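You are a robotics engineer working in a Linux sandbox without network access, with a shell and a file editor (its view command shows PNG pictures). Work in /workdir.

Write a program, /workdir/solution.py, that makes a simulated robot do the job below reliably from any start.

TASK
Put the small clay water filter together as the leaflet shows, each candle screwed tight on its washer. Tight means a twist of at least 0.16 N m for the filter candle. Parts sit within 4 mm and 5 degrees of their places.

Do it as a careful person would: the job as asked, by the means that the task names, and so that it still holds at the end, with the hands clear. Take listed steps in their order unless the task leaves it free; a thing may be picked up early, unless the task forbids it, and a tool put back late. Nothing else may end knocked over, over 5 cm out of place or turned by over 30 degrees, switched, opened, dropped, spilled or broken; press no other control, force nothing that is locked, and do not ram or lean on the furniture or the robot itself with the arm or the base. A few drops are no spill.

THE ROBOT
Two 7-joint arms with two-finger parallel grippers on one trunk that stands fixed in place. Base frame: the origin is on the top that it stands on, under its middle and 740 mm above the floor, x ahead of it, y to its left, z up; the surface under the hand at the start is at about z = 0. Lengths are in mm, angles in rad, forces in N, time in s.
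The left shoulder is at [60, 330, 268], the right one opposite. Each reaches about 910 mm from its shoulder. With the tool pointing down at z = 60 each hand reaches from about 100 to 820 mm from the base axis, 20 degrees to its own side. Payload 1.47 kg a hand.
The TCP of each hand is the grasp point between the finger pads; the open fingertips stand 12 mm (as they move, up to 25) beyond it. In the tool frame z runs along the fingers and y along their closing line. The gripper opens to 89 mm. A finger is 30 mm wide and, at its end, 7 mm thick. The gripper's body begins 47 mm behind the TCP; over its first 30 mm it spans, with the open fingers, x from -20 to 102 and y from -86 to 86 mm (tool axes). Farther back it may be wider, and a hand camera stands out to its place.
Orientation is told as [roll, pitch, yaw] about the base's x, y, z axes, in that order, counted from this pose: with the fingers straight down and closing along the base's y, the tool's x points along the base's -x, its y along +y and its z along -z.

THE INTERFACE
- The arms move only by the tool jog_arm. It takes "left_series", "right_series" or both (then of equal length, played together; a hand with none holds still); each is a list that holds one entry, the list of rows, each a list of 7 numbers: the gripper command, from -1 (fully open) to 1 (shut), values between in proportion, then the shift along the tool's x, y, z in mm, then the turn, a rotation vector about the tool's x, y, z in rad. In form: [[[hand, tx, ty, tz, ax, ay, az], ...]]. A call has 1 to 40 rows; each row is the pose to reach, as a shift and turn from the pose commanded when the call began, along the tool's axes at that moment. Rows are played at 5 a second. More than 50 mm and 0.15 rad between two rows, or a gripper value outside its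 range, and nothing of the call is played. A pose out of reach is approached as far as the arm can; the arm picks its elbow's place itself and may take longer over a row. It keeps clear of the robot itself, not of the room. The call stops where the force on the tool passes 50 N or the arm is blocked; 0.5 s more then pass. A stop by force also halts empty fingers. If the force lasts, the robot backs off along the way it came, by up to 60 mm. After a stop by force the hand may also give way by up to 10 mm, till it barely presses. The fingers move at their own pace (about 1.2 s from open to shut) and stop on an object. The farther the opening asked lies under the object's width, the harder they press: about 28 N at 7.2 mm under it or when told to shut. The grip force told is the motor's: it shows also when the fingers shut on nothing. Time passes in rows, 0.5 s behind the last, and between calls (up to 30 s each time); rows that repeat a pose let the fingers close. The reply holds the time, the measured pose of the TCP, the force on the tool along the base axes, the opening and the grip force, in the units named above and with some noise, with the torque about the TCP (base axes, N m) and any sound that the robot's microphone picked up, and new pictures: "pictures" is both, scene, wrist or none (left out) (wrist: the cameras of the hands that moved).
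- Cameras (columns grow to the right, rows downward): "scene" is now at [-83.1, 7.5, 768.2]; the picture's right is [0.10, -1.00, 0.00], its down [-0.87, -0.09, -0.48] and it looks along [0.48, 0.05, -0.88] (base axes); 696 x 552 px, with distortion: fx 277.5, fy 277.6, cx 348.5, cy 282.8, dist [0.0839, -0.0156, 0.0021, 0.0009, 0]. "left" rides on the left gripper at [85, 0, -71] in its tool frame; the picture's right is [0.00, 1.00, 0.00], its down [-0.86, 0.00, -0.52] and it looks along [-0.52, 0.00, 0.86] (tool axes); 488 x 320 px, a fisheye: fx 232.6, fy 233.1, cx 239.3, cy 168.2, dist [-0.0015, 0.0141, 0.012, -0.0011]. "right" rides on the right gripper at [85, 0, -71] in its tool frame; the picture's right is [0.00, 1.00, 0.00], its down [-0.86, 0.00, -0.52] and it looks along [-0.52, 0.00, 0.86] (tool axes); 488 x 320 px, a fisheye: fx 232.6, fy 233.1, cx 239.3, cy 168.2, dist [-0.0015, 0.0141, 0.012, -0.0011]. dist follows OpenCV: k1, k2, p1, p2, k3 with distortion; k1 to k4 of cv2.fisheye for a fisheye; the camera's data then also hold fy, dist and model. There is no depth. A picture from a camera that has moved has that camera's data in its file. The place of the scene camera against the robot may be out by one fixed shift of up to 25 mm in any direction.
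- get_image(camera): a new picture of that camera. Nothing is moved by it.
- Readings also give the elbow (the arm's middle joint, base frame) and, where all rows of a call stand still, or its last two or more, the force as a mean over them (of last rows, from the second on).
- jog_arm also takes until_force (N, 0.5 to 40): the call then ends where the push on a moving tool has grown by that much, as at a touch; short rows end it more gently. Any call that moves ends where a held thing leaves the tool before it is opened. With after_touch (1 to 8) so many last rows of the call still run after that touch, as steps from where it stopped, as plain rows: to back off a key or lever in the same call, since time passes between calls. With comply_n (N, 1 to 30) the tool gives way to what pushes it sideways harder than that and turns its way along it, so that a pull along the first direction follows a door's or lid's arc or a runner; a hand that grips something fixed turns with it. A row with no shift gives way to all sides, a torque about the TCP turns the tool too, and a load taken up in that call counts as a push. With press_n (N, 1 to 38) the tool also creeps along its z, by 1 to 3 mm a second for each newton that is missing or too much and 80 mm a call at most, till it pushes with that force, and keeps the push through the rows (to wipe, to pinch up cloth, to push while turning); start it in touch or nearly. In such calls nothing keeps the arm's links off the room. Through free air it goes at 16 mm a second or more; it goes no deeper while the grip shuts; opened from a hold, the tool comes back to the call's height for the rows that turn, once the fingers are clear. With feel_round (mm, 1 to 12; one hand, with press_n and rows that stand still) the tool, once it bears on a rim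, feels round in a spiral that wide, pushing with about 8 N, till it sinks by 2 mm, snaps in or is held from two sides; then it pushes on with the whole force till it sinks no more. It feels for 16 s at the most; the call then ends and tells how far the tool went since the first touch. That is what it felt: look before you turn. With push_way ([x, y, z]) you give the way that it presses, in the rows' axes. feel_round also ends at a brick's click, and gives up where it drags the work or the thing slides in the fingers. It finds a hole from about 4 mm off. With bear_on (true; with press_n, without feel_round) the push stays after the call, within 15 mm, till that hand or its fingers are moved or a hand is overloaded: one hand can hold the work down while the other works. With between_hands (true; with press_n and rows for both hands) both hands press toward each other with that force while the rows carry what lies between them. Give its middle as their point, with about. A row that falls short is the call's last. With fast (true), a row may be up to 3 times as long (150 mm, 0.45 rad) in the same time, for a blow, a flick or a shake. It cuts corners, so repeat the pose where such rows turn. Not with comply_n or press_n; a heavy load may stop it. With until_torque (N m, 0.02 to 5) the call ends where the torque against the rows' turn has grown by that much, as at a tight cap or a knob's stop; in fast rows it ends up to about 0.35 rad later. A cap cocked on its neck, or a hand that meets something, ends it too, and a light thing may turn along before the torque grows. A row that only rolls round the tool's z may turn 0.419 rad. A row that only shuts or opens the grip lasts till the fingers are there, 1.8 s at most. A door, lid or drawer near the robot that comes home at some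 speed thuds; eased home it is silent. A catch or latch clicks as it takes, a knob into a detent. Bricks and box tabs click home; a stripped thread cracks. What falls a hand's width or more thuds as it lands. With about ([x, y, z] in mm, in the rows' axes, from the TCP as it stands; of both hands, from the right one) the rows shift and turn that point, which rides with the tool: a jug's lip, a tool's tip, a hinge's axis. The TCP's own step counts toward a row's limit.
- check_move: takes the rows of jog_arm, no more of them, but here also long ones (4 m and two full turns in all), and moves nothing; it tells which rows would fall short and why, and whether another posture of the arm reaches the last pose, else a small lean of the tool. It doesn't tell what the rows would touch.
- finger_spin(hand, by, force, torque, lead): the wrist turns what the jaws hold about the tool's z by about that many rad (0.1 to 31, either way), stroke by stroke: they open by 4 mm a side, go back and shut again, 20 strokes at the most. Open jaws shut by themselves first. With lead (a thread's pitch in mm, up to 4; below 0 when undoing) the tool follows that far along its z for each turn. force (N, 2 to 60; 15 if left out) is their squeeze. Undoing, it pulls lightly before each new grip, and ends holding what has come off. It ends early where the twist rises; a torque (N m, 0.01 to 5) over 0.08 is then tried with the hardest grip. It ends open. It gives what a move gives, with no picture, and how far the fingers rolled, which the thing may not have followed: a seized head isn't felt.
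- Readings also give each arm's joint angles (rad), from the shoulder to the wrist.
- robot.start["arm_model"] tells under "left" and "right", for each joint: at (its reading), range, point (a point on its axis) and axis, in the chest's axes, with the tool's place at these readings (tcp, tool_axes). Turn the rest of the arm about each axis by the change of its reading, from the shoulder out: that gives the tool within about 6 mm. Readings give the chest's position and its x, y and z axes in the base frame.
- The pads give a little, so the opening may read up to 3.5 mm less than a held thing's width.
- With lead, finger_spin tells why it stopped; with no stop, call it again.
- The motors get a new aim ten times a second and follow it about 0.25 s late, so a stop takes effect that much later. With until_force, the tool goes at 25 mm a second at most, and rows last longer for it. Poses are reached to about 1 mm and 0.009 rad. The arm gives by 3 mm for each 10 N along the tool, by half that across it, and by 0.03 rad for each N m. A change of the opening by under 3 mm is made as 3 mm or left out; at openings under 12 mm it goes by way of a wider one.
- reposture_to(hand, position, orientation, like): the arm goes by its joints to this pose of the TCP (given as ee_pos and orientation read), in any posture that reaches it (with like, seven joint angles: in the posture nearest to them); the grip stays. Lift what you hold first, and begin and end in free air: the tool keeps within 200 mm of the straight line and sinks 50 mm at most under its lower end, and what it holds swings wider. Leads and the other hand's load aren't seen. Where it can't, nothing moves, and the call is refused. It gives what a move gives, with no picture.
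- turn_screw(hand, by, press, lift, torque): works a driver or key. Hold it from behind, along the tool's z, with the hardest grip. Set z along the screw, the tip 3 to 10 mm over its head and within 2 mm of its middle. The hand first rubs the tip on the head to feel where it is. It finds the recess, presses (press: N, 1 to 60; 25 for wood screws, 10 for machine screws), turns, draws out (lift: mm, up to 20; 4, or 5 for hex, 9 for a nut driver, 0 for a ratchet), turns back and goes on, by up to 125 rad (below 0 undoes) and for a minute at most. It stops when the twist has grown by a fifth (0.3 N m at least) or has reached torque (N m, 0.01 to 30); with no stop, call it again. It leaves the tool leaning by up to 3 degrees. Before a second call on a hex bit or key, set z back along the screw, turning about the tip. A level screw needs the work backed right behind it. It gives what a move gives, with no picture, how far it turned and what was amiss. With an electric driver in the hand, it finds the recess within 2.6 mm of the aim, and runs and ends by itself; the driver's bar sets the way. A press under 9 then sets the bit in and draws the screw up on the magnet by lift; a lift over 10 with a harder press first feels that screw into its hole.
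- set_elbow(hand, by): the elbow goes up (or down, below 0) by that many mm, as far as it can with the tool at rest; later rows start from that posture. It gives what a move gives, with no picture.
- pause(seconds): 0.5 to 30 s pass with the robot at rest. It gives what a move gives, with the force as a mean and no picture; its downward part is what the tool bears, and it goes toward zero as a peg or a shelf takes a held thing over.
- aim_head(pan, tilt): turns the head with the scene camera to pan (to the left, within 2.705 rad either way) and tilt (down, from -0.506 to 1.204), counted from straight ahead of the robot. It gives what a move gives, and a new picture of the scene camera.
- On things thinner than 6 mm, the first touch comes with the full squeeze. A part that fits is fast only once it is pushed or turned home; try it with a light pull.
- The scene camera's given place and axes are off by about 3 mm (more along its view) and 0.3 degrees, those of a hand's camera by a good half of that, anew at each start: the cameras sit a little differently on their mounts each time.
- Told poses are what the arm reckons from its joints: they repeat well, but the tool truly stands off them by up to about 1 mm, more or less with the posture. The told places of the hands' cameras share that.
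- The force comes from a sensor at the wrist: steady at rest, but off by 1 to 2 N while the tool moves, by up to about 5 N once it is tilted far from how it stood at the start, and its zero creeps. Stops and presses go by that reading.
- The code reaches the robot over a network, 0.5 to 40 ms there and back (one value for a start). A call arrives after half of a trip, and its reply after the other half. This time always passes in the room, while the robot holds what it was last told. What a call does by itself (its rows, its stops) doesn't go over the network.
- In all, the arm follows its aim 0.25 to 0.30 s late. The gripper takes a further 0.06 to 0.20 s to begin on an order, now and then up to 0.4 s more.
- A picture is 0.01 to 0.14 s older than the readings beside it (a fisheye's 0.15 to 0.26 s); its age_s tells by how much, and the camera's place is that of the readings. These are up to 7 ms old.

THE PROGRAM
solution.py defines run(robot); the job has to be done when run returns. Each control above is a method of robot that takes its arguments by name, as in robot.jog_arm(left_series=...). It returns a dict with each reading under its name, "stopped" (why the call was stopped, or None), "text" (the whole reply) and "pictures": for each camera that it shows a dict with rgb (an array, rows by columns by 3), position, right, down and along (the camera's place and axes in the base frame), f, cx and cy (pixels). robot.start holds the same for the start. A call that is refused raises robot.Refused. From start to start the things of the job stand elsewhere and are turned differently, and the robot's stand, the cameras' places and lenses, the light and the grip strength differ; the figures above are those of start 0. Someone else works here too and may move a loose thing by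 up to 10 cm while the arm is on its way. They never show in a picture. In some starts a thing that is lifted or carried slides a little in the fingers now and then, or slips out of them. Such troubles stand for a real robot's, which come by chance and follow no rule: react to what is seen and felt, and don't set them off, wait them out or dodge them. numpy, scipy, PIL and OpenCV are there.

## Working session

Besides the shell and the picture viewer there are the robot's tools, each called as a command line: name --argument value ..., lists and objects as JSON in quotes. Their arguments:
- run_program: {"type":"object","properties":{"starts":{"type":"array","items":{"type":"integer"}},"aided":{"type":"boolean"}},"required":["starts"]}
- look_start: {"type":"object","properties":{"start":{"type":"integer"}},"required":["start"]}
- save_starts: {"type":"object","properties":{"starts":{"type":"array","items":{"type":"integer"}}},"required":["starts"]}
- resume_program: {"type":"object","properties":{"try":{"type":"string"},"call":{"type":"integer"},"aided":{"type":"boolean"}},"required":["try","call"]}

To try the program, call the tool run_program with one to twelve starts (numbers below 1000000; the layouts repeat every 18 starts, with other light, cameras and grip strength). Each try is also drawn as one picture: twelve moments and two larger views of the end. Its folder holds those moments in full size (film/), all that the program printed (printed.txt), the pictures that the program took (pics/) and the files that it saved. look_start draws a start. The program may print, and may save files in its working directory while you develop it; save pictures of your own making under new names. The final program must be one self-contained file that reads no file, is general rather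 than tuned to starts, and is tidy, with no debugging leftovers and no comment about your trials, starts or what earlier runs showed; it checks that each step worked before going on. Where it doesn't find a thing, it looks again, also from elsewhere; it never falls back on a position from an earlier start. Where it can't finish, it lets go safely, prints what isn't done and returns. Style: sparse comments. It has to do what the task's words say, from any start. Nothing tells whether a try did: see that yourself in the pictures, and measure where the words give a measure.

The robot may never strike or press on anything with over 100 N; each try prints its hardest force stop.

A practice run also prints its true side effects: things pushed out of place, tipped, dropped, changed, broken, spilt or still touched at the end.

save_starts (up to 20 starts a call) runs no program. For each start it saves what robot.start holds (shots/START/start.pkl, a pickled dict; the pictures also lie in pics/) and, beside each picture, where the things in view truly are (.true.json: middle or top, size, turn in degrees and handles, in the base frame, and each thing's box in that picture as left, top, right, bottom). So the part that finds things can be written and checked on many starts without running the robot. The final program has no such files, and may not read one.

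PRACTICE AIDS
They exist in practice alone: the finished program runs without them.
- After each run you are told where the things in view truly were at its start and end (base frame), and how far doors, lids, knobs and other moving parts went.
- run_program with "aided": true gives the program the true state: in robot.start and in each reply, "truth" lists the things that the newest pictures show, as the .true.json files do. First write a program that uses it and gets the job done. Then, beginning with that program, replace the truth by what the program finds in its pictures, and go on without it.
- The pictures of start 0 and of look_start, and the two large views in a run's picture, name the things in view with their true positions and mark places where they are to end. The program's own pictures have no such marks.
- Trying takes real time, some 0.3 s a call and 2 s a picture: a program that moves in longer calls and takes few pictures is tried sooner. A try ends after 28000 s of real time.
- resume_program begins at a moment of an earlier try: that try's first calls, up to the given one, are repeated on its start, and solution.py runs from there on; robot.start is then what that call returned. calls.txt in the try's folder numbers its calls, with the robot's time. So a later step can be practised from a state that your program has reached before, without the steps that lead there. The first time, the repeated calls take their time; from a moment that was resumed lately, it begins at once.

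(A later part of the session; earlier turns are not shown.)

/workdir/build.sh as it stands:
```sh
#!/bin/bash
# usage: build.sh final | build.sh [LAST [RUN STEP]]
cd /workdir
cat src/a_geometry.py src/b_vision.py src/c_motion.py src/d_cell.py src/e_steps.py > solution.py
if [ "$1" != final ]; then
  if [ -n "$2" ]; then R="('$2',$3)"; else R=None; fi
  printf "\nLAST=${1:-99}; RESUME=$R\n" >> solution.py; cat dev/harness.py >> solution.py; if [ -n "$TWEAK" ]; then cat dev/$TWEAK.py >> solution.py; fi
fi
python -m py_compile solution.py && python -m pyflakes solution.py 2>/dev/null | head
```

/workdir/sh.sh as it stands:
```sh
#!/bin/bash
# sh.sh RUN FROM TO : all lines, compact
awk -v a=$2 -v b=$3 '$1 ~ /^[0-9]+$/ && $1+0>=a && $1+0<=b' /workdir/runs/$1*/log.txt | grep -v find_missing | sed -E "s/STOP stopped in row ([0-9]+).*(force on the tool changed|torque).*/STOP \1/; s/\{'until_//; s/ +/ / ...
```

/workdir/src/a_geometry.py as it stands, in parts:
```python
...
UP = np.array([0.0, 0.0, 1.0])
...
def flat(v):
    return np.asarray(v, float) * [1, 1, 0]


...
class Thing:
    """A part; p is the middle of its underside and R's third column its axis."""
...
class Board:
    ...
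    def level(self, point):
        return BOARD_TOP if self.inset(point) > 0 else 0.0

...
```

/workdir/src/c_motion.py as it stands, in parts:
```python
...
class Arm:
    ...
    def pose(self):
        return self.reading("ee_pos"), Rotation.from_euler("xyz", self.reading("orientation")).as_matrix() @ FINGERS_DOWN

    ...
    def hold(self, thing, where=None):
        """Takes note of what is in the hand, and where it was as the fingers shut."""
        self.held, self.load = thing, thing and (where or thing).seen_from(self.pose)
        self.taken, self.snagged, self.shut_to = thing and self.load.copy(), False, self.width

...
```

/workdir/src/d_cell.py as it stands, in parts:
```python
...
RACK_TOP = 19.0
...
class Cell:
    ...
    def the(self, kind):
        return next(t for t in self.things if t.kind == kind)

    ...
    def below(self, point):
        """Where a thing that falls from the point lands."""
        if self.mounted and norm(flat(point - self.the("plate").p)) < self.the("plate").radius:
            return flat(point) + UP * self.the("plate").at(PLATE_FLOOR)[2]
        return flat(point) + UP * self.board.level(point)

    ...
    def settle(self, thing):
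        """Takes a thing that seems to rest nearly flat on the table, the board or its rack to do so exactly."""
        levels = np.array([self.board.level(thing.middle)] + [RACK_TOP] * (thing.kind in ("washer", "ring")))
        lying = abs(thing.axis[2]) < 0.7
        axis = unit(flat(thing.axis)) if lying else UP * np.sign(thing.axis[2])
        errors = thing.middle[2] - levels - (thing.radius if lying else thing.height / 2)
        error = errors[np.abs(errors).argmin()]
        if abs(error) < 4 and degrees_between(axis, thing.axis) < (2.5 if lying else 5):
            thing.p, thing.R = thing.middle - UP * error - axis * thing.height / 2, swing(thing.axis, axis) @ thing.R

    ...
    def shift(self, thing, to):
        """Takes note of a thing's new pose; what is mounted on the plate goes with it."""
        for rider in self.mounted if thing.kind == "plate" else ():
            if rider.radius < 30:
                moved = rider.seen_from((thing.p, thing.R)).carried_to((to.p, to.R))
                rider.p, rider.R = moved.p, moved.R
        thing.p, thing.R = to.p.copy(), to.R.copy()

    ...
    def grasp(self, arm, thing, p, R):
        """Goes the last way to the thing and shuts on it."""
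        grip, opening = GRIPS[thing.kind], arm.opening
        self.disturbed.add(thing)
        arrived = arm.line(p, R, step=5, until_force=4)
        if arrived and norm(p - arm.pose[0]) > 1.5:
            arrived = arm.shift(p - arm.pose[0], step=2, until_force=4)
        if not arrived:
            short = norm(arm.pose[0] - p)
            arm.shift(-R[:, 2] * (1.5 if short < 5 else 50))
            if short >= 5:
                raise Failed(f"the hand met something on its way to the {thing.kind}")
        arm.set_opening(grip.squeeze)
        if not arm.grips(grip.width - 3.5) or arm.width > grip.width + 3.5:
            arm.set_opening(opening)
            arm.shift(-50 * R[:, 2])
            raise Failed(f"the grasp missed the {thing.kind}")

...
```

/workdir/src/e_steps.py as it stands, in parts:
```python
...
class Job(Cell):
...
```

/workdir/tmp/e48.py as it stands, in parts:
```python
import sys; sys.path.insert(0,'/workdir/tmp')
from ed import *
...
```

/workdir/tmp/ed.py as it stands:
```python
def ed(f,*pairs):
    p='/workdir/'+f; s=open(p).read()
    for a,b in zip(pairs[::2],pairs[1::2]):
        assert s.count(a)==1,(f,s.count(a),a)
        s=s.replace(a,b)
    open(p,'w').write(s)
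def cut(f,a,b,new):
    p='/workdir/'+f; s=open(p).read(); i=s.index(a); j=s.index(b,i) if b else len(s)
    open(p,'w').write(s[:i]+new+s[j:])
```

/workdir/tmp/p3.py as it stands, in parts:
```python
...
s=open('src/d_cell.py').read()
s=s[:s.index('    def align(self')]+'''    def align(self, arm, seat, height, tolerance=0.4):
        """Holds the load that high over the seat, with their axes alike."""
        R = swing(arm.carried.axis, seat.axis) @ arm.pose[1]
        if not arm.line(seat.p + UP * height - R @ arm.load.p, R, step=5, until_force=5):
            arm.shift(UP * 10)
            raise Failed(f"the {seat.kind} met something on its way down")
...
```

run_program --starts '[314,302,122,307,313,303,305,309]' --aided true

```text
start 314: the program ran to its end; ended at 484 s after 356 calls; force stops 0; side effects: none; picture: runs/048_start314/film.png
truly, at the start (base frame, mm): candle plate middle [435.0, -170.0, 27.0], turned 90.0 degrees; rubber washer middle [620.0, -242.0, 21.0], turned 90.0 degrees; rubber washer middle [620.0, -186.0, 21.0], turned 90.0 degrees; rubber washer middle [620.0, -130.0, 21.0], turned 90.0 degrees; sealing ring middle [575.0, -15.0, 23.0], turned 90.0 degrees; upper clay pot middle [435.0, 510.0, 71.0], turned 90.0 degrees; clay lid middle [575.0, 355.0, 35.0], turned 90.0 degrees; filter candle middle [595.0, 536.0, 34.0], turned 41.0 degrees; filter candle middle [580.0, 721.0, 22.0], turned -40.0 degrees; filter candle middle [306.0, 167.0, 22.0], turned -11.0 degrees; lower clay pot middle [486.0, 170.0, 85.0], turned 90.0 degrees; filter leaflet middle [230.0, 460.0, 133.0], turned 90.0 degrees
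truly, at the end (base frame, mm): candle plate middle [454.0, 170.0, 164.0], turned 125.0 degrees; rubber washer middle [420.0, 145.0, 163.0], turned 144.0 degrees; rubber washer middle [451.0, 212.0, 163.0], turned 94.0 degrees; rubber washer middle [493.0, 152.0, 163.0], turned -169.0 degrees; sealing ring middle [575.0, -15.0, 23.0], turned 90.0 degrees; upper clay pot middle [435.0, 510.0, 71.0], turned 90.0 degrees; clay lid middle [575.0, 355.0, 35.0], turned 90.0 degrees; filter candle middle [594.0, 535.0, 34.0], turned 41.0 degrees; filter candle middle [580.0, 721.0, 22.0], turned -40.0 degrees; filter candle middle [306.0, 167.0, 22.0], turned -11.0 degrees; filter leaflet middle [230.0, 460.0, 133.0], turned 90.0 degrees
the washer slipped out of the hand; trying again
the washer is tilted in the fingers; trying again
the grasp missed the washer; trying again
the grasp missed the washer; trying again
the washer slipped out of the hand; trying again
the washer is tilted in the fingers; trying again
the washer slipped out of the hand; trying again
The filter is put together.

start 302: the program ran to its end; ended at 628 s after 424 calls; force stops 0; side effects: none; picture: runs/048_start302/film.png
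truly, at the start (base frame, mm): candle plate middle [435.0, -170.0, 27.0], turned 90.0 degrees; rubber washer middle [620.0, -242.0, 21.0], turned 90.0 degrees; rubber washer middle [620.0, -186.0, 21.0], turned 90.0 degrees; rubber washer middle [620.0, -130.0, 21.0], turned 90.0 degrees; sealing ring middle [575.0, -15.0, 23.0], turned 90.0 degrees; upper clay pot middle [474.0, 562.0, 71.0], turned 160.0 degrees; clay lid middle [575.0, 355.0, 35.0], turned 90.0 degrees; filter candle middle [641.0, 742.0, 22.0], turned -74.0 degrees; filter candle middle [660.0, 478.0, 34.0], turned 179.0 degrees; filter candle middle [425.0, 383.0, 34.0], turned 144.0 degrees; lower clay pot middle [486.0, 170.0, 85.0], turned 90.0 degrees; filter leaflet middle [223.0, 445.0, 133.0], turned 89.0 degrees; filter board middle [505.0, 170.0, 10.0], turned 90.0 degrees
truly, at the end (base frame, mm): candle plate middle [453.0, 170.0, 164.0], turned 124.0 degrees; rubber washer middle [492.0, 152.0, 163.0], turned -176.0 degrees; rubber washer middle [418.0, 147.0, 163.0], turned 121.0 degrees; rubber washer middle [449.0, 212.0, 163.0], turned 143.0 degrees; sealing ring middle [575.0, -15.0, 23.0], turned 90.0 degrees; upper clay pot middle [474.0, 562.0, 71.0], turned 160.0 degrees; clay lid middle [575.0, 355.0, 35.0], turned 90.0 degrees; filter candle middle [641.0, 742.0, 22.0], turned -74.0 degrees; filter candle middle [409.0, -5.0, 34.0], turned 120.0 degrees; filter candle middle [424.0, 384.0, 34.0], turned 144.0 degrees; filter leaflet middle [223.0, 445.0, 133.0], turned 89.0 degrees; lower clay pot middle [486.0, 170.0, 85.0], turned 90.0 degrees
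the washer slipped out of the hand; trying again
the washer is tilted in the fingers; trying again
the washer slipped out of the hand; trying again
the washer is tilted in the fingers; trying again
the washer slipped out of the hand; trying again
the washer is tilted in the fingers; trying again
the grasp missed the washer; trying again
the washer slipped out of the hand; trying again
The filter is put together.

start 122: the program ran to its end; ended at 608 s after 415 calls; force stops 0; side effects: none; picture: runs/048_start122/film.png
truly, at the start (base frame, mm): candle plate middle [435.0, -170.0, 27.0], turned 90.0 degrees; rubber washer middle [620.0, -242.0, 21.0], turned 90.0 degrees; rubber washer middle [620.0, -186.0, 21.0], turned 90.0 degrees; rubber washer middle [620.0, -130.0, 21.0], turned 90.0 degrees; sealing ring middle [575.0, -15.0, 23.0], turned 90.0 degrees; upper clay pot middle [474.0, 562.0, 71.0], turned 160.0 degrees; clay lid middle [575.0, 355.0, 35.0], turned 90.0 degrees; filter candle middle [641.0, 742.0, 22.0], turned -74.0 degrees; filter candle middle [660.0, 478.0, 34.0], turned 179.0 degrees; filter candle middle [425.0, 383.0, 34.0], turned 144.0 degrees; lower clay pot middle [486.0, 170.0, 85.0], turned 90.0 degrees; filter leaflet middle [223.0, 445.0, 133.0], turned 89.0 degrees; filter board middle [505.0, 170.0, 10.0], turned 90.0 degrees
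truly, at the end (base frame, mm): candle plate middle [455.0, 168.0, 164.0], turned 124.0 degrees; rubber washer middle [420.0, 145.0, 163.0], turned 110.0 degrees; rubber washer middle [452.0, 211.0, 163.0], turned 131.0 degrees; rubber washer middle [492.0, 149.0, 163.0], turned 151.0 degrees; sealing ring middle [575.0, -15.0, 23.0], turned 90.0 degrees; upper clay pot middle [474.0, 562.0, 71.0], turned 160.0 degrees; clay lid middle [575.0, 355.0, 35.0], turned 90.0 degrees; filter candle middle [641.0, 742.0, 22.0], turned -74.0 degrees; filter candle middle [406.0, -5.0, 34.0], turned 120.0 degrees; filter candle middle [424.0, 384.0, 34.0], turned 144.0 degrees; filter leaflet middle [223.0, 445.0, 133.0], turned 89.0 degrees; lower clay pot middle [486.0, 170.0, 85.0], turned 90.0 degrees
the washer slipped out of the hand; trying again
the washer is tilted in the fingers; trying again
the washer slipped out of the hand; trying again
the washer is tilted in the fingers; trying again
the washer slipped out of the hand; trying again
the washer slipped out of the hand; trying again
the washer is tilted in the fingers; trying again
The filter is put together.

start 307: the program ran to its end; ended at 521 s after 370 calls; force stops 0; side effects: none; picture: runs/048_start307/film.png
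truly, at the start (base frame, mm): candle plate middle [117.0, -145.0, 27.0], turned 45.0 degrees; rubber washer middle [197.0, -327.0, 21.0], turned 45.0 degrees; rubber washer middle [236.0, -287.0, 21.0], turned 45.0 degrees; rubber washer middle [276.0, -247.0, 21.0], turned 45.0 degrees; sealing ring middle [325.0, -134.0, 23.0], turned 45.0 degrees; upper clay pot middle [598.0, 336.0, 71.0], turned 45.0 degrees; clay lid middle [587.0, 127.0, 35.0], turned 45.0 degrees; filter candle middle [740.0, 291.0, 34.0], turned -76.0 degrees; filter candle middle [835.0, 286.0, 22.0], turned 50.0 degrees; filter candle middle [240.0, 22.0, 34.0], turned -107.0 degrees; lower clay pot middle [393.0, 59.0, 85.0], turned 45.0 degrees; filter board middle [407.0, 46.0, 10.0], turned 45.0 degrees; filter leaflet middle [421.0, 469.0, 133.0], turned 45.0 degrees
truly, at the end (base frame, mm): candle plate middle [370.0, 82.0, 164.0], turned -43.0 degrees; rubber washer middle [328.0, 91.0, 163.0], turned 29.0 degrees; rubber washer middle [398.0, 113.0, 163.0], turned 139.0 degrees; rubber washer middle [382.0, 42.0, 163.0], turned -63.0 degrees; sealing ring middle [325.0, -134.0, 23.0], turned 45.0 degrees; upper clay pot middle [598.0, 336.0, 71.0], turned 45.0 degrees; clay lid middle [587.0, 127.0, 35.0], turned 45.0 degrees; filter candle middle [740.0, 293.0, 34.0], turned -75.0 degrees; filter candle middle [835.0, 286.0, 22.0], turned 50.0 degrees; filter candle middle [240.0, 23.0, 34.0], turned -107.0 degrees; filter leaflet middle [421.0, 469.0, 133.0], turned 45.0 degrees
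the washer slipped out of the hand; trying again
the washer is tilted in the fingers; trying again
the washer slipped out of the hand; trying again
the washer is tilted in the fingers; trying again
the washer slipped out of the hand; trying again
the washer is tilted in the fingers; trying again
The filter is put together.

start 313: the program ran to its end; ended at 578 s after 403 calls; force stops 0; side effects: none; picture: runs/048_start313/film.png
truly, at the start (base frame, mm): candle plate middle [117.0, -145.0, 27.0], turned 45.0 degrees; rubber washer middle [197.0, -327.0, 21.0], turned 45.0 degrees; rubber washer middle [236.0, -287.0, 21.0], turned 45.0 degrees; rubber washer middle [276.0, -247.0, 21.0], turned 45.0 degrees; sealing ring middle [325.0, -134.0, 23.0], turned 45.0 degrees; upper clay pot middle [677.0, 377.0, 71.0], turned -138.0 degrees; clay lid middle [587.0, 127.0, 35.0], turned 45.0 degrees; filter candle middle [832.0, 305.0, 22.0], turned -89.0 degrees; filter candle middle [732.0, 202.0, 34.0], turned -132.0 degrees; filter candle middle [505.0, 246.0, 34.0], turned 27.0 degrees; lower clay pot middle [393.0, 59.0, 85.0], turned 45.0 degrees; filter board middle [407.0, 46.0, 10.0], turned 45.0 degrees; filter leaflet middle [411.0, 445.0, 133.0], turned 45.0 degrees
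truly, at the end (base frame, mm): candle plate middle [372.0, 82.0, 164.0], turned -41.0 degrees; rubber washer middle [330.0, 90.0, 163.0], turned 21.0 degrees; rubber washer middle [399.0, 114.0, 163.0], turned -17.0 degrees; rubber washer middle [385.0, 43.0, 163.0], turned 112.0 degrees; sealing ring middle [325.0, -134.0, 23.0], turned 45.0 degrees; upper clay pot middle [677.0, 377.0, 71.0], turned -138.0 degrees; clay lid middle [587.0, 127.0, 35.0], turned 45.0 degrees; filter candle middle [832.0, 305.0, 22.0], turned -89.0 degrees; filter candle middle [733.0, 203.0, 34.0], turned -132.0 degrees; filter candle middle [503.0, 245.0, 34.0], turned 28.0 degrees; filter leaflet middle [411.0, 445.0, 133.0], turned 45.0 degrees
the washer slipped out of the hand; trying again
the washer slipped out of the hand; trying again
the washer is tilted in the fingers; trying again
the washer slipped out of the hand; trying again
the washer is tilted in the fingers; trying again
the washer slipped out of the hand; trying again
the washer is tilted in the fingers; trying again
The filter is put together.

start 303: the program ran to its end; ended at 675 s after 458 calls; force stops 0; side effects: none; picture: runs/048_start303/film.png
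truly, at the start (base frame, mm): candle plate middle [117.0, -145.0, 27.0], turned 45.0 degrees; rubber washer middle [197.0, -327.0, 21.0], turned 45.0 degrees; rubber washer middle [236.0, -287.0, 21.0], turned 45.0 degrees; rubber washer middle [276.0, -247.0, 21.0], turned 45.0 degrees; sealing ring middle [325.0, -134.0, 23.0], turned 45.0 degrees; upper clay pot middle [598.0, 336.0, 71.0], turned 45.0 degrees; clay lid middle [587.0, 127.0, 35.0], turned 45.0 degrees; filter candle middle [803.0, 256.0, 34.0], turned -169.0 degrees; filter candle middle [703.0, 258.0, 34.0], turned 132.0 degrees; filter candle middle [429.0, 217.0, 34.0], turned 131.0 degrees; lower clay pot middle [393.0, 59.0, 85.0], turned 45.0 degrees; filter board middle [407.0, 46.0, 10.0], turned 45.0 degrees
truly, at the end (base frame, mm): candle plate middle [371.0, 82.0, 164.0], turned -41.0 degrees; rubber washer middle [330.0, 90.0, 163.0], turned 44.0 degrees; rubber washer middle [399.0, 114.0, 163.0], turned 179.0 degrees; rubber washer middle [385.0, 42.0, 163.0], turned -81.0 degrees; sealing ring middle [325.0, -134.0, 23.0], turned 45.0 degrees; upper clay pot middle [598.0, 336.0, 71.0], turned 45.0 degrees; clay lid middle [587.0, 127.0, 35.0], turned 45.0 degrees; filter candle middle [218.0, -10.0, 34.0], turned 120.0 degrees; filter candle middle [702.0, 259.0, 34.0], turned 132.0 degrees; filter candle middle [428.0, 218.0, 34.0], turned 131.0 degrees; filter leaflet middle [428.0, 466.0, 133.0], turned 45.0 degrees
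the washer slipped out of the hand; trying again
the washer is tilted in the fingers; trying again
the hand met something on its way to the washer; trying again
the grasp missed the washer; trying again
the washer slipped out of the hand; trying again
the washer is tilted in the fingers; trying again
the washer slipped out of the hand; trying again
the washer slipped out of the hand; trying again
the washer is tilted in the fingers; trying again
The filter is put together.

start 305: the program ran to its end; ended at 577 s after 389 calls; force stops 0; side effects: none; picture: runs/048_start305/film.png
truly, at the start (base frame, mm): candle plate middle [435.0, -170.0, 27.0], turned 90.0 degrees; rubber washer middle [620.0, -242.0, 21.0], turned 90.0 degrees; rubber washer middle [620.0, -186.0, 21.0], turned 90.0 degrees; rubber washer middle [620.0, -130.0, 21.0], turned 90.0 degrees; sealing ring middle [575.0, -15.0, 23.0], turned 90.0 degrees; upper clay pot middle [435.0, 510.0, 71.0], turned 90.0 degrees; clay lid middle [575.0, 355.0, 35.0], turned 90.0 degrees; filter candle middle [640.0, 565.0, 34.0], turned -136.0 degrees; filter candle middle [567.0, 608.0, 34.0], turned -49.0 degrees; filter candle middle [411.0, 314.0, 34.0], turned -31.0 degrees; lower clay pot middle [486.0, 170.0, 85.0], turned 90.0 degrees; filter leaflet middle [221.0, 441.0, 133.0], turned 91.0 degrees; filter board middle [505.0, 170.0, 10.0], turned 90.0 degrees
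truly, at the end (base frame, mm): candle plate middle [453.0, 170.0, 164.0], turned 124.0 degrees; rubber washer middle [418.0, 147.0, 163.0], turned 85.0 degrees; rubber washer middle [451.0, 211.0, 163.0], turned 28.0 degrees; rubber washer middle [490.0, 152.0, 163.0], turned 126.0 degrees; sealing ring middle [575.0, -15.0, 23.0], turned 90.0 degrees; upper clay pot middle [435.0, 510.0, 71.0], turned 90.0 degrees; clay lid middle [575.0, 355.0, 35.0], turned 90.0 degrees; filter candle middle [639.0, 564.0, 34.0], turned -136.0 degrees; filter candle middle [404.0, -2.0, 34.0], turned -149.0 degrees; filter candle middle [410.0, 315.0, 34.0], turned -31.0 degrees; filter leaflet middle [221.0, 441.0, 133.0], turned 91.0 degrees; lower clay pot middle [486.0, 170.0, 85.0], turned 90.0 degrees
the washer slipped out of the hand; trying again
the washer is tilted in the fingers; trying again
the washer slipped out of the hand; trying again
the washer is tilted in the fingers; trying again
the washer slipped out of the hand; trying again
the washer is tilted in the fingers; trying again
The filter is put together.

start 309: the program ran to its end; ended at 709 s after 459 calls; force stops 0; side effects: none; picture: runs/048_start309/film.png
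truly, at the start (base frame, mm): candle plate middle [117.0, -145.0, 27.0], turned 45.0 degrees; rubber washer middle [197.0, -327.0, 21.0], turned 45.0 degrees; rubber washer middle [236.0, -287.0, 21.0], turned 45.0 degrees; rubber washer middle [276.0, -247.0, 21.0], turned 45.0 degrees; sealing ring middle [325.0, -134.0, 23.0], turned 45.0 degrees; upper clay pot middle [598.0, 336.0, 71.0], turned 45.0 degrees; clay lid middle [587.0, 127.0, 35.0], turned 45.0 degrees; filter candle middle [748.0, 309.0, 34.0], turned -122.0 degrees; filter candle middle [707.0, 207.0, 34.0], turned 69.0 degrees; filter candle middle [480.0, 203.0, 34.0], turned -36.0 degrees; filter leaflet middle [414.0, 448.0, 133.0], turned 44.0 degrees; yellow t-shirt middle [324.0, 660.0, 32.0], its own corners (two of the hem, then the upper outer ends) [[383.0, 607.0, 1.0], [326.0, 653.0, 1.0], [358.0, 765.0, 1.0], [308.0, 567.0, 1.0]], the middle of its top edge [280.0, 736.0, 5.0], 20% lying open
truly, at the end (base frame, mm): candle plate middle [370.0, 83.0, 164.0], turned -41.0 degrees; rubber washer middle [330.0, 90.0, 163.0], turned 129.0 degrees; rubber washer middle [398.0, 114.0, 163.0], turned 54.0 degrees; rubber washer middle [384.0, 43.0, 163.0], turned -26.0 degrees; sealing ring middle [325.0, -134.0, 23.0], turned 45.0 degrees; upper clay pot middle [598.0, 336.0, 71.0], turned 45.0 degrees; clay lid middle [587.0, 127.0, 35.0], turned 45.0 degrees; filter candle middle [218.0, -8.0, 34.0], turned -180.0 degrees; filter candle middle [708.0, 208.0, 34.0], turned 69.0 degrees; filter candle middle [478.0, 204.0, 34.0], turned -36.0 degrees; filter leaflet middle [414.0, 448.0, 133.0], turned 44.0 degrees
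the washer slipped out of the hand; trying again
the washer is tilted in the fingers; trying again
the washer slipped out of the hand; trying again
the washer is tilted in the fingers; trying again
the washer slipped out of the hand; trying again
the washer doesn't go onto its stud; trying again
The filter is put together.
```

```bash
cd /workdir; for s in 314 302 303; do echo == $s; grep -n '! grasp\|! pick Failed' runs/048_start$s/log.txt | cut -c1-110; done; n=$(grep -m1 '! pick Failed the grasp missed' runs/048_start314/log.txt | awk '{print $1}'); ./sh.sh 048_start314 $((n-7)) $((n+42)) | grep -v "rep \|observe" | cut -c1-130
```

```text
== 314
171: 157  ! pick Failed the grasp missed the washer
194: 175  ! pick Failed the grasp missed the washer
== 302
446: 371  ! pick Failed the grasp missed the washer
469: 388  ! pick Failed the washer slipped out of the hand
== 303
215: 195  ! pick Failed the hand met something on its way to the washer
238: 213  ! pick Failed the grasp missed the washer
378: 322  ! pick Failed the washer slipped out of the hand
 151 = measure True q0.97 [v34,v35] <washer [416.4 -76.8 14.4] tilt 0.0> err[-0.6 -0.8 0.4] tt0 ty144.0
 152 . jog r t210 [416.9 -76.7 79.4] w 48.1 g 0.1 F [-0.3 0.6 1.1] Mz -0.02 q7 -0.94 
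 153 . jog r t212 [416.8 -77.3 35.2] w 48.1 g 0.0 F [-0.3 0.1 1.6] Mz -0.01 q7 -0.95 force': 4} STOP 10
 154 . jog r t213 [416.8 -77.1 36.4] w 48.1 g 0.1 F [0. 0.6 0.6] Mz -0.02 q7 -0.95 
 155 . jog r t214 [416.7 -76.8 37.] w 31.3 g 0.3 F [-1.4 0.9 2.5] Mz -0.02 q7 -0.95 
 156 . jog r t216 [416.8 -77.2 36.7] w 48.1 g 0.1 F [-0.5 0.3 0.2] Mz -0.02 q7 -0.95 
 157 . jog r t217 [416.4 -77.5 86.7] w 48.1 g 0.1 F [-0.4 0.6 0.4] Mz -0.03 q7 -0.95 
 157 ! pick Failed the grasp missed the washer
 157 ! place_washer Failed the grasp missed the washer
 157 > recover the grasp missed the washer 3
 163 = measure False q0.00 [v36,v37] <washer [416.4 -76.8 14.] tilt 0.0> err[33.4 33.2 0.] tt0 ty144.0
 163 = measure True q0.97 [v36,v37] <washer [382.8 -110.3 15.1] tilt 7.7> err[-0.2 -0.3 1.1] tt0 ty144.0
 163 > place_washer 0
 163 > pick R <washer [382.8 -110.3 15.1] tilt 7.7>
 163 = approach [385.4 -109.9 35.2] z[-0. 1. -9.9] x[-7.1 -7. -0.7] cost 9.0 q[0.5 -0.1 0. 2.5 0.2 0.7 2.8]
 166 = measure True q0.93 [v38] <washer [382.8 -110. 15.1] tilt 7.7> err[-0.2 -0. 1.1] tt0 ty144.0
 166 = approach [385.5 -109.6 35.3] z[-0. 1. -9.9] x[-7.1 -7. -0.7] cost 9.0 q[0.5 -0.1 0. 2.5 0.2 0.7 2.8]
 169 = measure True q0.95 [v38,v39] <washer [382.8 -110.3 15.1] tilt 7.6> err[-0.2 -0.3 1.1] tt0 ty144.0
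 170 . jog r t232 [385.6 -114.9 79.7] w 48.1 g 0.1 F [-0.2 0.6 0.] Mz -0.02 q7 2.77 
 171 . jog r t234 [385.5 -110.5 38.1] w 48.1 g 0.1 F [-0.5 0.3 1.9] Mz -0.03 q7 2.73 force': 4} STOP 10
 172 . jog r t235 [385.3 -110.6 39.4] w 48.1 g 0.0 F [-0.2 0.4 0.4] Mz -0.01 q7 2.72 
 173 . jog r t237 [385.5 -110.5 39.8] w 31.5 g 1.2 F [0.1 0.4 1.6] Mz -0.03 q7 2.72 
 174 . jog r t238 [385.2 -110.6 39.5] w 47.7 g 0.1 F [-0.2 0.4 0.4] Mz -0.02 q7 2.72 
 175 . jog r t239 [385.3 -116.5 89.3] w 47.7 g 0.1 F [-0.2 0.5 0.] Mz -0.01 q7 2.78 
 175 ! pick Failed the grasp missed the washer
 175 ! place_washer Failed the grasp missed the washer
 175 > recover the grasp missed the washer 4
 181 = measure True q0.97 [v40,v41] <washer [381.8 -109.6 15.] tilt 4.2> err[-0.2 -0.6 1.] tt0 ty145.0
 181 > place_washer 0
 181 > pick R <washer [381.8 -109.6 14.] tilt 0.0>
 181 = approach [381.8 -109.6 34.1] z[0. 0. -10.] x[0. 10. 0.] cost 0.0 q[0.6 -0.1 0. 2.5 -0. 0.7 -1.]
 184 = measure True q0.93 [v42] <washer [381.7 -109.7 14.] tilt 0.0> err[-0.3 -0.7 0.] tt0 ty145.0
 184 = approach [381.7 -109.7 34.1] z[0. 0. -10.] x[0. 10. 0.] cost 0.0 q[0.6 -0.1 0. 2.5 -0. 0.7 -1.]
 187 = measure True q0.97 [v42,v43] <washer [381.7 -109.9 14.4] tilt 0.0> err[-0.3 -0.9 0.4] tt0 ty145.0
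 188 . jog r t254 [381.3 -110.4 78.5] w 47.7 g 0.0 F [-0.3 0.6 0.] Mz -0.01 q7 -0.97 
 189 . jog r t257 [382. -110. 35.2] w 47.7 g 0.0 F [-0.5 0.7 0.8] Mz 0.0 q7 -0.98 force': 4} STOP 10
 190 . jog r t258 [381.7 -110.3 36.1] w 47.7 g 0.0 F [-0.3 0.3 -0.1] Mz -0.01 q7 -0.98 
 191 . jog r t259 [382.2 -110.3 36.9] w 33.2 g 5.6 F [-0.3 0. 0.6] Mz -0.01 q7 -0.98 
 191 > ease_out
 192 . jog r t260 [381.9 -110.2 66.7] w 33.2 g 5.6 F [-0.6 0.2 -0.2] Mz -0.02 q7 -0.97 
 196 = measure True q0.92 [v44] <plate [454.6 169.7 164.] tilt 0.0> err[0.6 -0.3 0.] tt0 ty124.0 yaw -25.5 [0, 1, 2]
 196 > hover R [<washer [492.7 151.5 163.] tilt 0.0>] 55
 196 = approach [493.3 151.5 188.9] z[-0. -0. -10.] x[-7. 7.1 -0.] cost 0.0 q[0.8 0.7 0. 1.1 -0. 1.4 -1.5]
 199 = check_load q0.89/0.89 v45 mid [0.2 -0.1 22.8] axis [2.3 1.1 -57.2] err[0.7 -1.8 0.3] tt0 ty-170.0
 199 = measure True q0.91 [v44,v45] <plate [454.8 169.5 164.] tilt 0.0> err[0.8 -0.5 0.] tt0 ty124.0 yaw -25.5 [0, 1, 2]
 199 > align R <washer [492.9 151.3 163.] tilt 0.0> 22
```

```bash
cd /workdir && for s in 313 307; do n=$(grep -m1 'FORCED shallow' runs/047_start$s/log.txt | awk '{print $1}'); ./sh.sh 047_start$s $((n+6)) $((n+24)) | grep -v "observe\|approach" | cut -c1-120; done; ./sh.sh 046_start314 497 508 | grep -v "observe" | cut -c1-130
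```

```text
 599 . rep r t968 [273. -186.8 120.3] w 32.0 g 0.0 F [0.1 -0.1 -0.7] Mz 0.01 q7 1.36 
 601 = measure True q0.92 [v92,v93] <ring [325.2 -134.5 23.] tilt 0.2> err[0.2 -0.5 0.] tt0 ty45.0
 602 . jog r t970 [273.1 -187. 89.6] w 32.0 g 0.0 F [-0.2 0.1 -0.5] Mz 0.01 q7 1.36 
 603 . jog r t972 [272.8 -186.6 44.7] w 32.0 g 0.0 F [-0.2 -0.1 -0.4] Mz 0.01 q7 1.36 force': 4} 
 604 . jog r t974 [272.8 -186.6 44.7] w 11.6 g 19.0 F [-0.1 -0.2 -0.6] Mz 0.01 q7 1.36 
 604 > ease_out
 605 . jog r t975 [272.6 -186.8 74.4] w 11.6 g 19.5 F [-0.1 0. -0.6] Mz 0.0 q7 1.35 
 606 . rep r t977 [272.2 -186.7 314.4] w 11.6 g 19.1 F [0.2 -0.1 -0.8] Mz 0.0 q7 1.33 
 607 . rep r t979 [360.5 75.4 336.5] w 11.6 g 19.3 F [-0.9 -0.1 -0.5] Mz 0.0 q7 0.42 
 609 = measure True q0.90 [v94] <plate [372.4 81.8 164.] tilt 0.0> err[0.4 -0.2 0.] tt0 ty-75.0 yaw -105.0 []
 609 > hover R [<ring [372.4 81.8 185.2] tilt 0.0>] 93
 610 . rep r t981 [424.9 29. 301.3] w 11.6 g 19.4 F [-0.2 0.2 -0.4] Mz 0.0 q7 0.00 
 612 = check_load q0.93/0.93 v95 mid [0.2 -73.7 21.2] axis [0.3 0.3 -57.3] err[-0.1 0.6 0.3] tt0 ty135.0
 612 > align R <ring [372.4 81.8 163.2] tilt 0.0> 30
 613 . jog r t987 [424.3 29.6 214.7] w 11.6 g 19.5 F [-0.1 0.1 -0.4] Mz 0.0 q7 0.02 force': 5} 
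 615 = check_load q0.80/0.80 v96 mid [0.2 -73.4 21.1] axis [0.5 0.5 -57.3] err[-0. 0.9 1.4] tt0 ty135.0
 615 = measure True q0.83 [v94,v96] <plate [372.2 82.1 164.] tilt 0.0> err[0.2 0.1 0.] tt0 ty-75.0 yaw -105.0 []
 615 > align R <ring [372.2 82.1 163.2] tilt 0.0> 21.5 0.35
 616 . jog r t989 [423.9 29.4 206.7] w 11.6 g 19.5 F [-0.3 0.1 -0.6] Mz 0.0 q7 0.02 force': 5} 
 617 . jog r t991 [423.4 30.6 206.6] w 11.6 g 19.1 F [-0.2 0.5 0.1] Mz -0.01 q7 0.02 
1502 . rep r t2100 [274. -185.4 120.4] w 31.6 g 0.0 F [0.1 0.4 -0.6] Mz 0.0 q7 1.36 
1504 = measure True q0.93 [v372,v373] <ring [325.8 -133.2 23.2] tilt 0.3> err[0.8 0.8 0.2] tt0 ty45.0
1505 . jog r t2102 [273.2 -185.2 90.3] w 31.6 g 0.0 F [0.1 0.2 -0.3] Mz 0.0 q7 1.36 
1506 . jog r t2105 [273.3 -185.6 44.8] w 31.6 g 0.0 F [0.1 0.3 -0.3] Mz 0.0 q7 1.35 force': 4} 
1507 . jog r t2106 [273.3 -185.6 44.8] w 11.5 g 20.0 F [0.4 0.1 -0.4] Mz 0.0 q7 1.35 
1507 > ease_out
1508 . jog r t2108 [273.3 -185.5 75.4] w 11.5 g 19.4 F [0.3 0.3 -0.6] Mz 0.0 q7 1.35 
1509 . rep r t2110 [273.3 -185. 315.6] w 11.5 g 20.1 F [0.2 0.4 -0.5] Mz 0.0 q7 1.33 
1510 . rep r t2112 [359.7 89.4 337.] w 11.5 g 19.8 F [0.4 0.4 -0.8] Mz 0.0 q7 1.49 
1512 = measure True q0.90 [v374] <plate [372.1 83.3 164.] tilt 0.0> err[0.1 0.3 0.] tt0 ty-75.0 yaw -105.2 []
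1512 > hover R [<ring [372.1 83.3 185.2] tilt 0.0>] 93
1513 . rep r t2116 [301.1 64.1 301.4] w 11.5 g 19.5 F [0.4 0.1 -0.6] Mz 0.0 q7 2.32 
1515 = check_load q0.96/0.96 v375 mid [-0.1 -73.5 21.2] axis [0. 0.3 -57.3] err[0.1 0.4 1.6] tt0 ty15.0
1515 > align R <ring [372.1 83.3 163.2] tilt 0.0> 30
1516 . jog r t2121 [301.1 63.9 214.9] w 11.5 g 19.9 F [0.2 0.2 -0.5] Mz -0.01 q7 2.33 force': 5} 
1518 = check_load q0.88/0.88 v376 mid [-0.1 -73.3 20.9] axis [0.4 0.5 -57.3] err[-0.1 1.4 1.4] tt0 ty15.0
1518 = measure True q0.81 [v374,v376] <plate [372. 83.5 164.] tilt 0.0> err[0. 0.5 0.] tt0 ty-75.0 yaw -105.2 []
1518 > align R <ring [372. 83.5 163.2] tilt 0.0> 22.2 0.35
1519 . jog r t2124 [302. 64.5 207.7] w 11.5 g 19.9 F [0.5 0.5 -0.1] Mz 0.01 q7 2.33 force': 5} 
1520 . jog r t2126 [301.5 64.6 207.5] w 11.5 g 20.3 F [0.3 0.4 -0.5] Mz 0.01 q7 2.33 
1520 > let_go R
 497 . jog r t880 [501.4 -14.8 87.7] w 31.9 g 0.1 F [0.3 0.4 -0.5] Mz 0.0 q7 2.18 
 498 . jog r t883 [500.7 -15.1 41.8] w 31.9 g 0.2 F [0.3 -0.3 -0.2] Mz 0.0 q7 2.18 force': 4} 
 499 . jog r t884 [500.8 -15.4 43.] w 11.5 g 16.3 F [0.3 -0.2 -0.2] Mz -0.01 q7 2.18 
 499 > ease_out
 500 . jog r t886 [501. -15.3 72.4] w 11.5 g 15.9 F [0.4 0. -1.] Mz 0.0 q7 2.18 
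 501 . rep r t888 [501.2 -15.1 313.] w 12.4 g 27.0 F [-0.1 0.3 -0.8] Mz -0.01 q7 2.18 
 502 . rep r t891 [449.6 157.5 336.7] w 12.8 g 26.5 F [0.2 0. -0.9] Mz -0.01 q7 -0.14 
 504 = measure True q0.89 [v66] <plate [455.2 171.8 164.] tilt 0.0> err[0.2 -0.2 0.] tt0 ty93.0 yaw -59.5 []
 504 > hover R [<ring [455.2 171.8 185.2] tilt 0.0>] 93
 504 = approach [418.5 107.5 210.9] z[-0. -0. -10.] x[8.7 -5. -0.] cost 0.0 q[0.9 0.3 0. 1.4 0. 1.4 1.4]
 505 . rep r t895 [417.7 109.3 300.1] w 12.8 g 27.0 F [1. 4.1 -1.6] Mz 0.18 q7 1.39 
 507 ! check_load Askew can't make out the ring in the hand
 507 ! lay_ring Askew can't make out the ring in the hand
 507 ! place_ring Askew can't make out the ring in the hand
 507 > recover can't make out the ring in the hand 1
 507 > set_aside R
 507 > hover R [<ring [417. -76. 14.2] tilt 0.0>] 60
 507 = approach [365. -128.6 39.9] z[-0. -0. -10.] x[7.1 -7.1 -0.] cost 0.0 q[0.6 -0.1 0. 2.6 0. 0.7 1.4]
 508 . rep r t899 [380.7 -39.8 294.1] w 12.0 g 16.3 F [-0.2 -1. -1.4] Mz -0.01 q7 1.39 
```

```bash
cd /workdir && python - <<'E'
import sys; sys.path.insert(0,'/workdir/tmp')
from ed import *
D='src/d_cell.py'
ed(D,'''        levels = np.array([self.board.level(thing.middle)] + [RACK_TOP] * (thing.kind in ("washer", "ring")))
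''','''        levels = np.array([self.below(thing.middle)[2]] + [RACK_TOP] * (thing.kind in ("washer", "ring")))
''',
'''< (2.5 if lying else 5):''','''< (2.5 if lying else 12 if thing.kind == "washer" else 5):''',
'''            arm.shift(-R[:, 2] * (1.5 if short < 5 else 50))
            if short >= 5:
                raise Failed''','''            if short >= 5:
                arm.shift(-R[:, 2] * 50)
                raise Failed''',
'''on the table, the board or its rack to do so exactly''','''on what is under it, or on its rack, to do so exactly''')
E
grep -n " 88[4-9]\.\| 89[0-1]\." runs/046_start314/calls.txt | cut -c1-100; cat > dev/t3.py <<'E'

_ji2=Job.__init__
def _j3(s,robot):
    now=robot.r.start; _ji2(s,robot); s.reply=now
    for a in s.arms: a.aim=a.pose
    a=s.arms[1]; ring=s.the('ring'); a.opening=4
    a.hold(ring,Thing('ring',flat(ring.p)+UP*(a.pose[0][2]-23.5))); s.disturbed.add(ring)
Job.__init__=_j3
E
TWEAK=t3 ./build.sh 10 046_start314 10
```

```text
497:497 884.4 s jog_arm
498:498 885.5 s jog_arm
499:499 887.9 s reposture_to
500:500 891.2 s reposture_to
```

resume_program --try "046_start314" --call 498 --aided true

```text
start 314: the program ran to its end; ended at 942 s after 42 calls; force stops 0; side effects: none; picture: runs/049_start314/film.png
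truly, at the start (base frame, mm): candle plate middle [435.0, -170.0, 27.0], turned 90.0 degrees; rubber washer middle [620.0, -242.0, 21.0], turned 90.0 degrees; rubber washer middle [620.0, -186.0, 21.0], turned 90.0 degrees; rubber washer middle [620.0, -130.0, 21.0], turned 90.0 degrees; sealing ring middle [575.0, -15.0, 23.0], turned 90.0 degrees; upper clay pot middle [435.0, 510.0, 71.0], turned 90.0 degrees; clay lid middle [575.0, 355.0, 35.0], turned 90.0 degrees; filter candle middle [595.0, 536.0, 34.0], turned 41.0 degrees; filter candle middle [580.0, 721.0, 22.0], turned -40.0 degrees; filter candle middle [306.0, 167.0, 22.0], turned -11.0 degrees; lower clay pot middle [486.0, 170.0, 85.0], turned 90.0 degrees; filter leaflet middle [230.0, 460.0, 133.0], turned 90.0 degrees
truly, at the end (base frame, mm): candle plate middle [455.0, 170.0, 164.0], turned 90.0 degrees; sealing ring middle [455.0, 169.0, 164.0], turned 5.0 degrees; upper clay pot middle [435.0, 510.0, 71.0], turned 90.0 degrees; clay lid middle [575.0, 355.0, 35.0], turned 90.0 degrees; filter candle middle [475.0, 207.0, 210.0], turned -44.0 degrees; filter candle middle [413.0, 170.0, 210.0], turned -128.0 degrees; filter candle middle [476.0, 134.0, 210.0], turned 99.0 degrees; filter leaflet middle [231.0, 460.0, 133.0], turned 90.0 degrees
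the ring slipped out of the hand; trying again
The filter is put together.
```

```bash
cd /workdir && ./sh.sh 049_start314 0 9999 | grep -v "approach" | cut -c1-130 | head -30
```

```text
 488 #### step 10 call 488 cpu 1
 488 > place_ring
 488 > lay_ring
 488 > observe R <plate [454.5 169.8 164.] tilt 0.0>
 489 . rep r t879 [505.3 -11.7 306.2] w 4.0 g 0.1 F [-0.3 0.2 -0.3] Mz 0.0 q7 2.19 STOP stopped (right hand): the held thing left 
 489 ! observe Failed the ring slipped out of the hand
 489 ! lay_ring Failed the ring slipped out of the hand
 489 ! place_ring Failed the ring slipped out of the hand
 489 > recover the ring slipped out of the hand 1
 489 > observe R <ring [579.7 -11.6 14.2] tilt 0.0>
 490 . rep r t881 [578.5 2.4 186.1] w 4.0 g 0.0 F [0. 0.1 -1.] Mz 0.0 q7 2.13 
 493 . rep r t886 [612.4 40.6 237.5] w 4.0 g 0.0 F [0. 0. -0.3] Mz -0.01 q7 -0.45 
 495 = measure False q0.02 [v64,v65] <ring [579.7 -11.6 14.2] tilt 0.0> err[114.7 -2.6 -4.8] tt3 ty37.0
 495 = measure True q0.96 [v64,v65] <ring [465.6 -8.9 19.2] tilt 2.8> err[0.6 0.1 0.2] tt3 ty37.0
 495 > place_ring
 495 > lay_ring
 495 > pick R <ring [465.6 -8.9 21.2] tilt 0.0>
 496 . jog r t890 [612.3 40.5 237.5] w 31.9 g 0.0 F [-0.2 -0.1 -0.4] Mz -0.01 q7 -0.45 
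 496 > observe R <ring [465.6 -8.9 21.2] tilt 0.0>
 497 . rep r t892 [555.1 3.8 224.5] w 31.9 g 0.0 F [-0.1 0.3 -0.8] Mz -0.01 q7 -0.86 
 498 . rep r t894 [467.7 -68.3 183.1] w 31.9 g 0.1 F [0.1 0.3 -0.4] Mz 0.0 q7 -1.30 
 500 = measure True q0.93 [v66] <ring [466.8 -9.1 20.4] tilt 0.0> err[1.8 -0.1 1.4] tt3 ty37.0
 501 . rep r t897 [466.7 -82.8 113.2] w 31.9 g 0.1 F [0.1 0. -0.2] Mz -0.01 q7 -2.59 
 503 = measure True q0.79 [v66,v67] <ring [466.6 -9.1 20.] tilt 0.3> err[1.6 -0.1 1.] tt3 ty37.0
 504 . jog r t900 [467.5 -82. 84.9] w 31.9 g 0.0 F [-0.1 0.5 0.] Mz -0.01 q7 -2.59 
 505 . jog r t902 [466.9 -82.5 39.6] w 31.9 g 0.0 F [0.4 0.1 -0.5] Mz -0.01 q7 -2.58 force': 4} 
 506 . jog r t904 [466.9 -82.5 39.6] w 11.5 g 16.0 F [0.4 0.1 -0.7] Mz -0.03 q7 -2.58 
 506 > ease_out
 507 . jog r t905 [467.1 -82.4 69.2] w 11.5 g 16.2 F [0.4 0.2 -1.1] Mz 0.0 q7 -2.58 
 507 > observe R <plate [454.5 169.8 164.] tilt 0.0>
```

```bash
cd /workdir && sed -i "s/s.disturbed.add(ring)/s.disturbed.add(ring); a.shut_to=11.5/" dev/t3.py && TWEAK=t3 ./build.sh 10 046_start314 10
```

```text
(no output)
```

resume_program --try "046_start314" --call 499 --aided true

```text
start 314: the program ran to its end; ended at 912 s after 8 calls; force stops 0; side effects: filter seal is still touched; picture: runs/050_start314/film.png
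truly, at the start (base frame, mm): candle plate middle [435.0, -170.0, 27.0], turned 90.0 degrees; rubber washer middle [620.0, -242.0, 21.0], turned 90.0 degrees; rubber washer middle [620.0, -186.0, 21.0], turned 90.0 degrees; rubber washer middle [620.0, -130.0, 21.0], turned 90.0 degrees; sealing ring middle [575.0, -15.0, 23.0], turned 90.0 degrees; upper clay pot middle [435.0, 510.0, 71.0], turned 90.0 degrees; clay lid middle [575.0, 355.0, 35.0], turned 90.0 degrees; filter candle middle [595.0, 536.0, 34.0], turned 41.0 degrees; filter candle middle [580.0, 721.0, 22.0], turned -40.0 degrees; filter candle middle [306.0, 167.0, 22.0], turned -11.0 degrees; lower clay pot middle [486.0, 170.0, 85.0], turned 90.0 degrees; filter leaflet middle [230.0, 460.0, 133.0], turned 90.0 degrees
truly, at the end (base frame, mm): candle plate middle [454.0, 172.0, 164.0], turned 103.0 degrees; sealing ring middle [463.0, 168.0, 269.0], turned -120.0 degrees; upper clay pot middle [435.0, 510.0, 71.0], turned 90.0 degrees; clay lid middle [575.0, 355.0, 35.0], turned 90.0 degrees; filter candle middle [466.0, 212.0, 210.0], turned -31.0 degrees; filter candle middle [413.0, 162.0, 210.0], turned -116.0 degrees; filter candle middle [483.0, 141.0, 210.0], turned 111.0 degrees; lower clay pot middle [486.0, 170.0, 85.0], turned 89.0 degrees; filter board middle [505.0, 170.0, 10.0], turned 90.0 degrees; filter leaflet middle [231.0, 460.0, 133.0], turned 90.0 degrees
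the ring droops in the fingers; trying again
the ring droops in the fingers; trying again
the ring droops in the fingers; trying again
the ring droops in the fingers; trying again
the ring droops in the fingers; trying again
the ring droops in the fingers; trying again
the ring droops in the fingers; trying again
the ring droops in the fingers; trying again
^^^^
RuntimeError: dev budget
```

```bash
cd /workdir && ./sh.sh 050_start314 0 9999 | grep -v "approach" | cut -c1-130 | head -40
```

```text
 488 #### step 10 call 488 cpu 1
 488 > place_ring
 488 > lay_ring
 488 > observe R <plate [454.5 169.8 164.] tilt 0.0>
 489 . rep r t882 [449.4 157.8 337.5] w 6.7 g 5.4 F [0.8 -0.2 -0.5] Mz -0.13 q7 -0.13 
 489 ! observe Askew the ring droops in the fingers
 489 ! lay_ring Askew the ring droops in the fingers
 489 ! place_ring Askew the ring droops in the fingers
 489 > recover the ring droops in the fingers 1
 490 . jog r t883 [449.7 157.7 357.1] w 6.1 g 4.4 F [0.6 0.1 -0.4] Mz -0.04 q7 -0.14 
 490 > set_aside R
 490 > hover R [<ring [417. -77.6 68.8] tilt 44.1>] 60
 490 ! hover Blocked the right arm finds no free way
 490 > hover R [<ring [417. -77.6 68.8] tilt 44.1>] 60
 490 ! hover Blocked the right arm finds no free way
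 490 ! set_aside Blocked the right arm finds no free way
 490 > place_ring
 490 > lay_ring
 490 ! lay_ring Askew the ring droops in the fingers
 490 ! place_ring Askew the ring droops in the fingers
 490 > recover the ring droops in the fingers 2
 491 . jog r t888 [449.8 157.7 357.2] w 6.1 g 5.1 F [0.3 0.1 -0.3] Mz -0.03 q7 -0.14 
 491 > set_aside R
 491 > hover R [<ring [417. -77.6 68.8] tilt 44.1>] 60
 491 ! hover Blocked the right arm finds no free way
 491 > hover R [<ring [417. -77.6 68.8] tilt 44.1>] 60
 491 ! hover Blocked the right arm finds no free way
 491 ! set_aside Blocked the right arm finds no free way
 491 > place_ring
 491 > lay_ring
 491 ! lay_ring Askew the ring droops in the fingers
 491 ! place_ring Askew the ring droops in the fingers
 491 > recover the ring droops in the fingers 3
 492 . jog r t893 [449.8 157.7 357.2] w 6.1 g 4.7 F [0.4 0.1 -0.4] Mz -0.03 q7 -0.14 
 492 > set_aside R
 492 > hover R [<ring [417. -77.6 68.8] tilt 44.1>] 60
 492 ! hover Blocked the right arm finds no free way
 492 > hover R [<ring [417. -77.6 68.8] tilt 44.1>] 60
 492 ! hover Blocked the right arm finds no free way
 492 ! set_aside Blocked the right arm finds no free way
```

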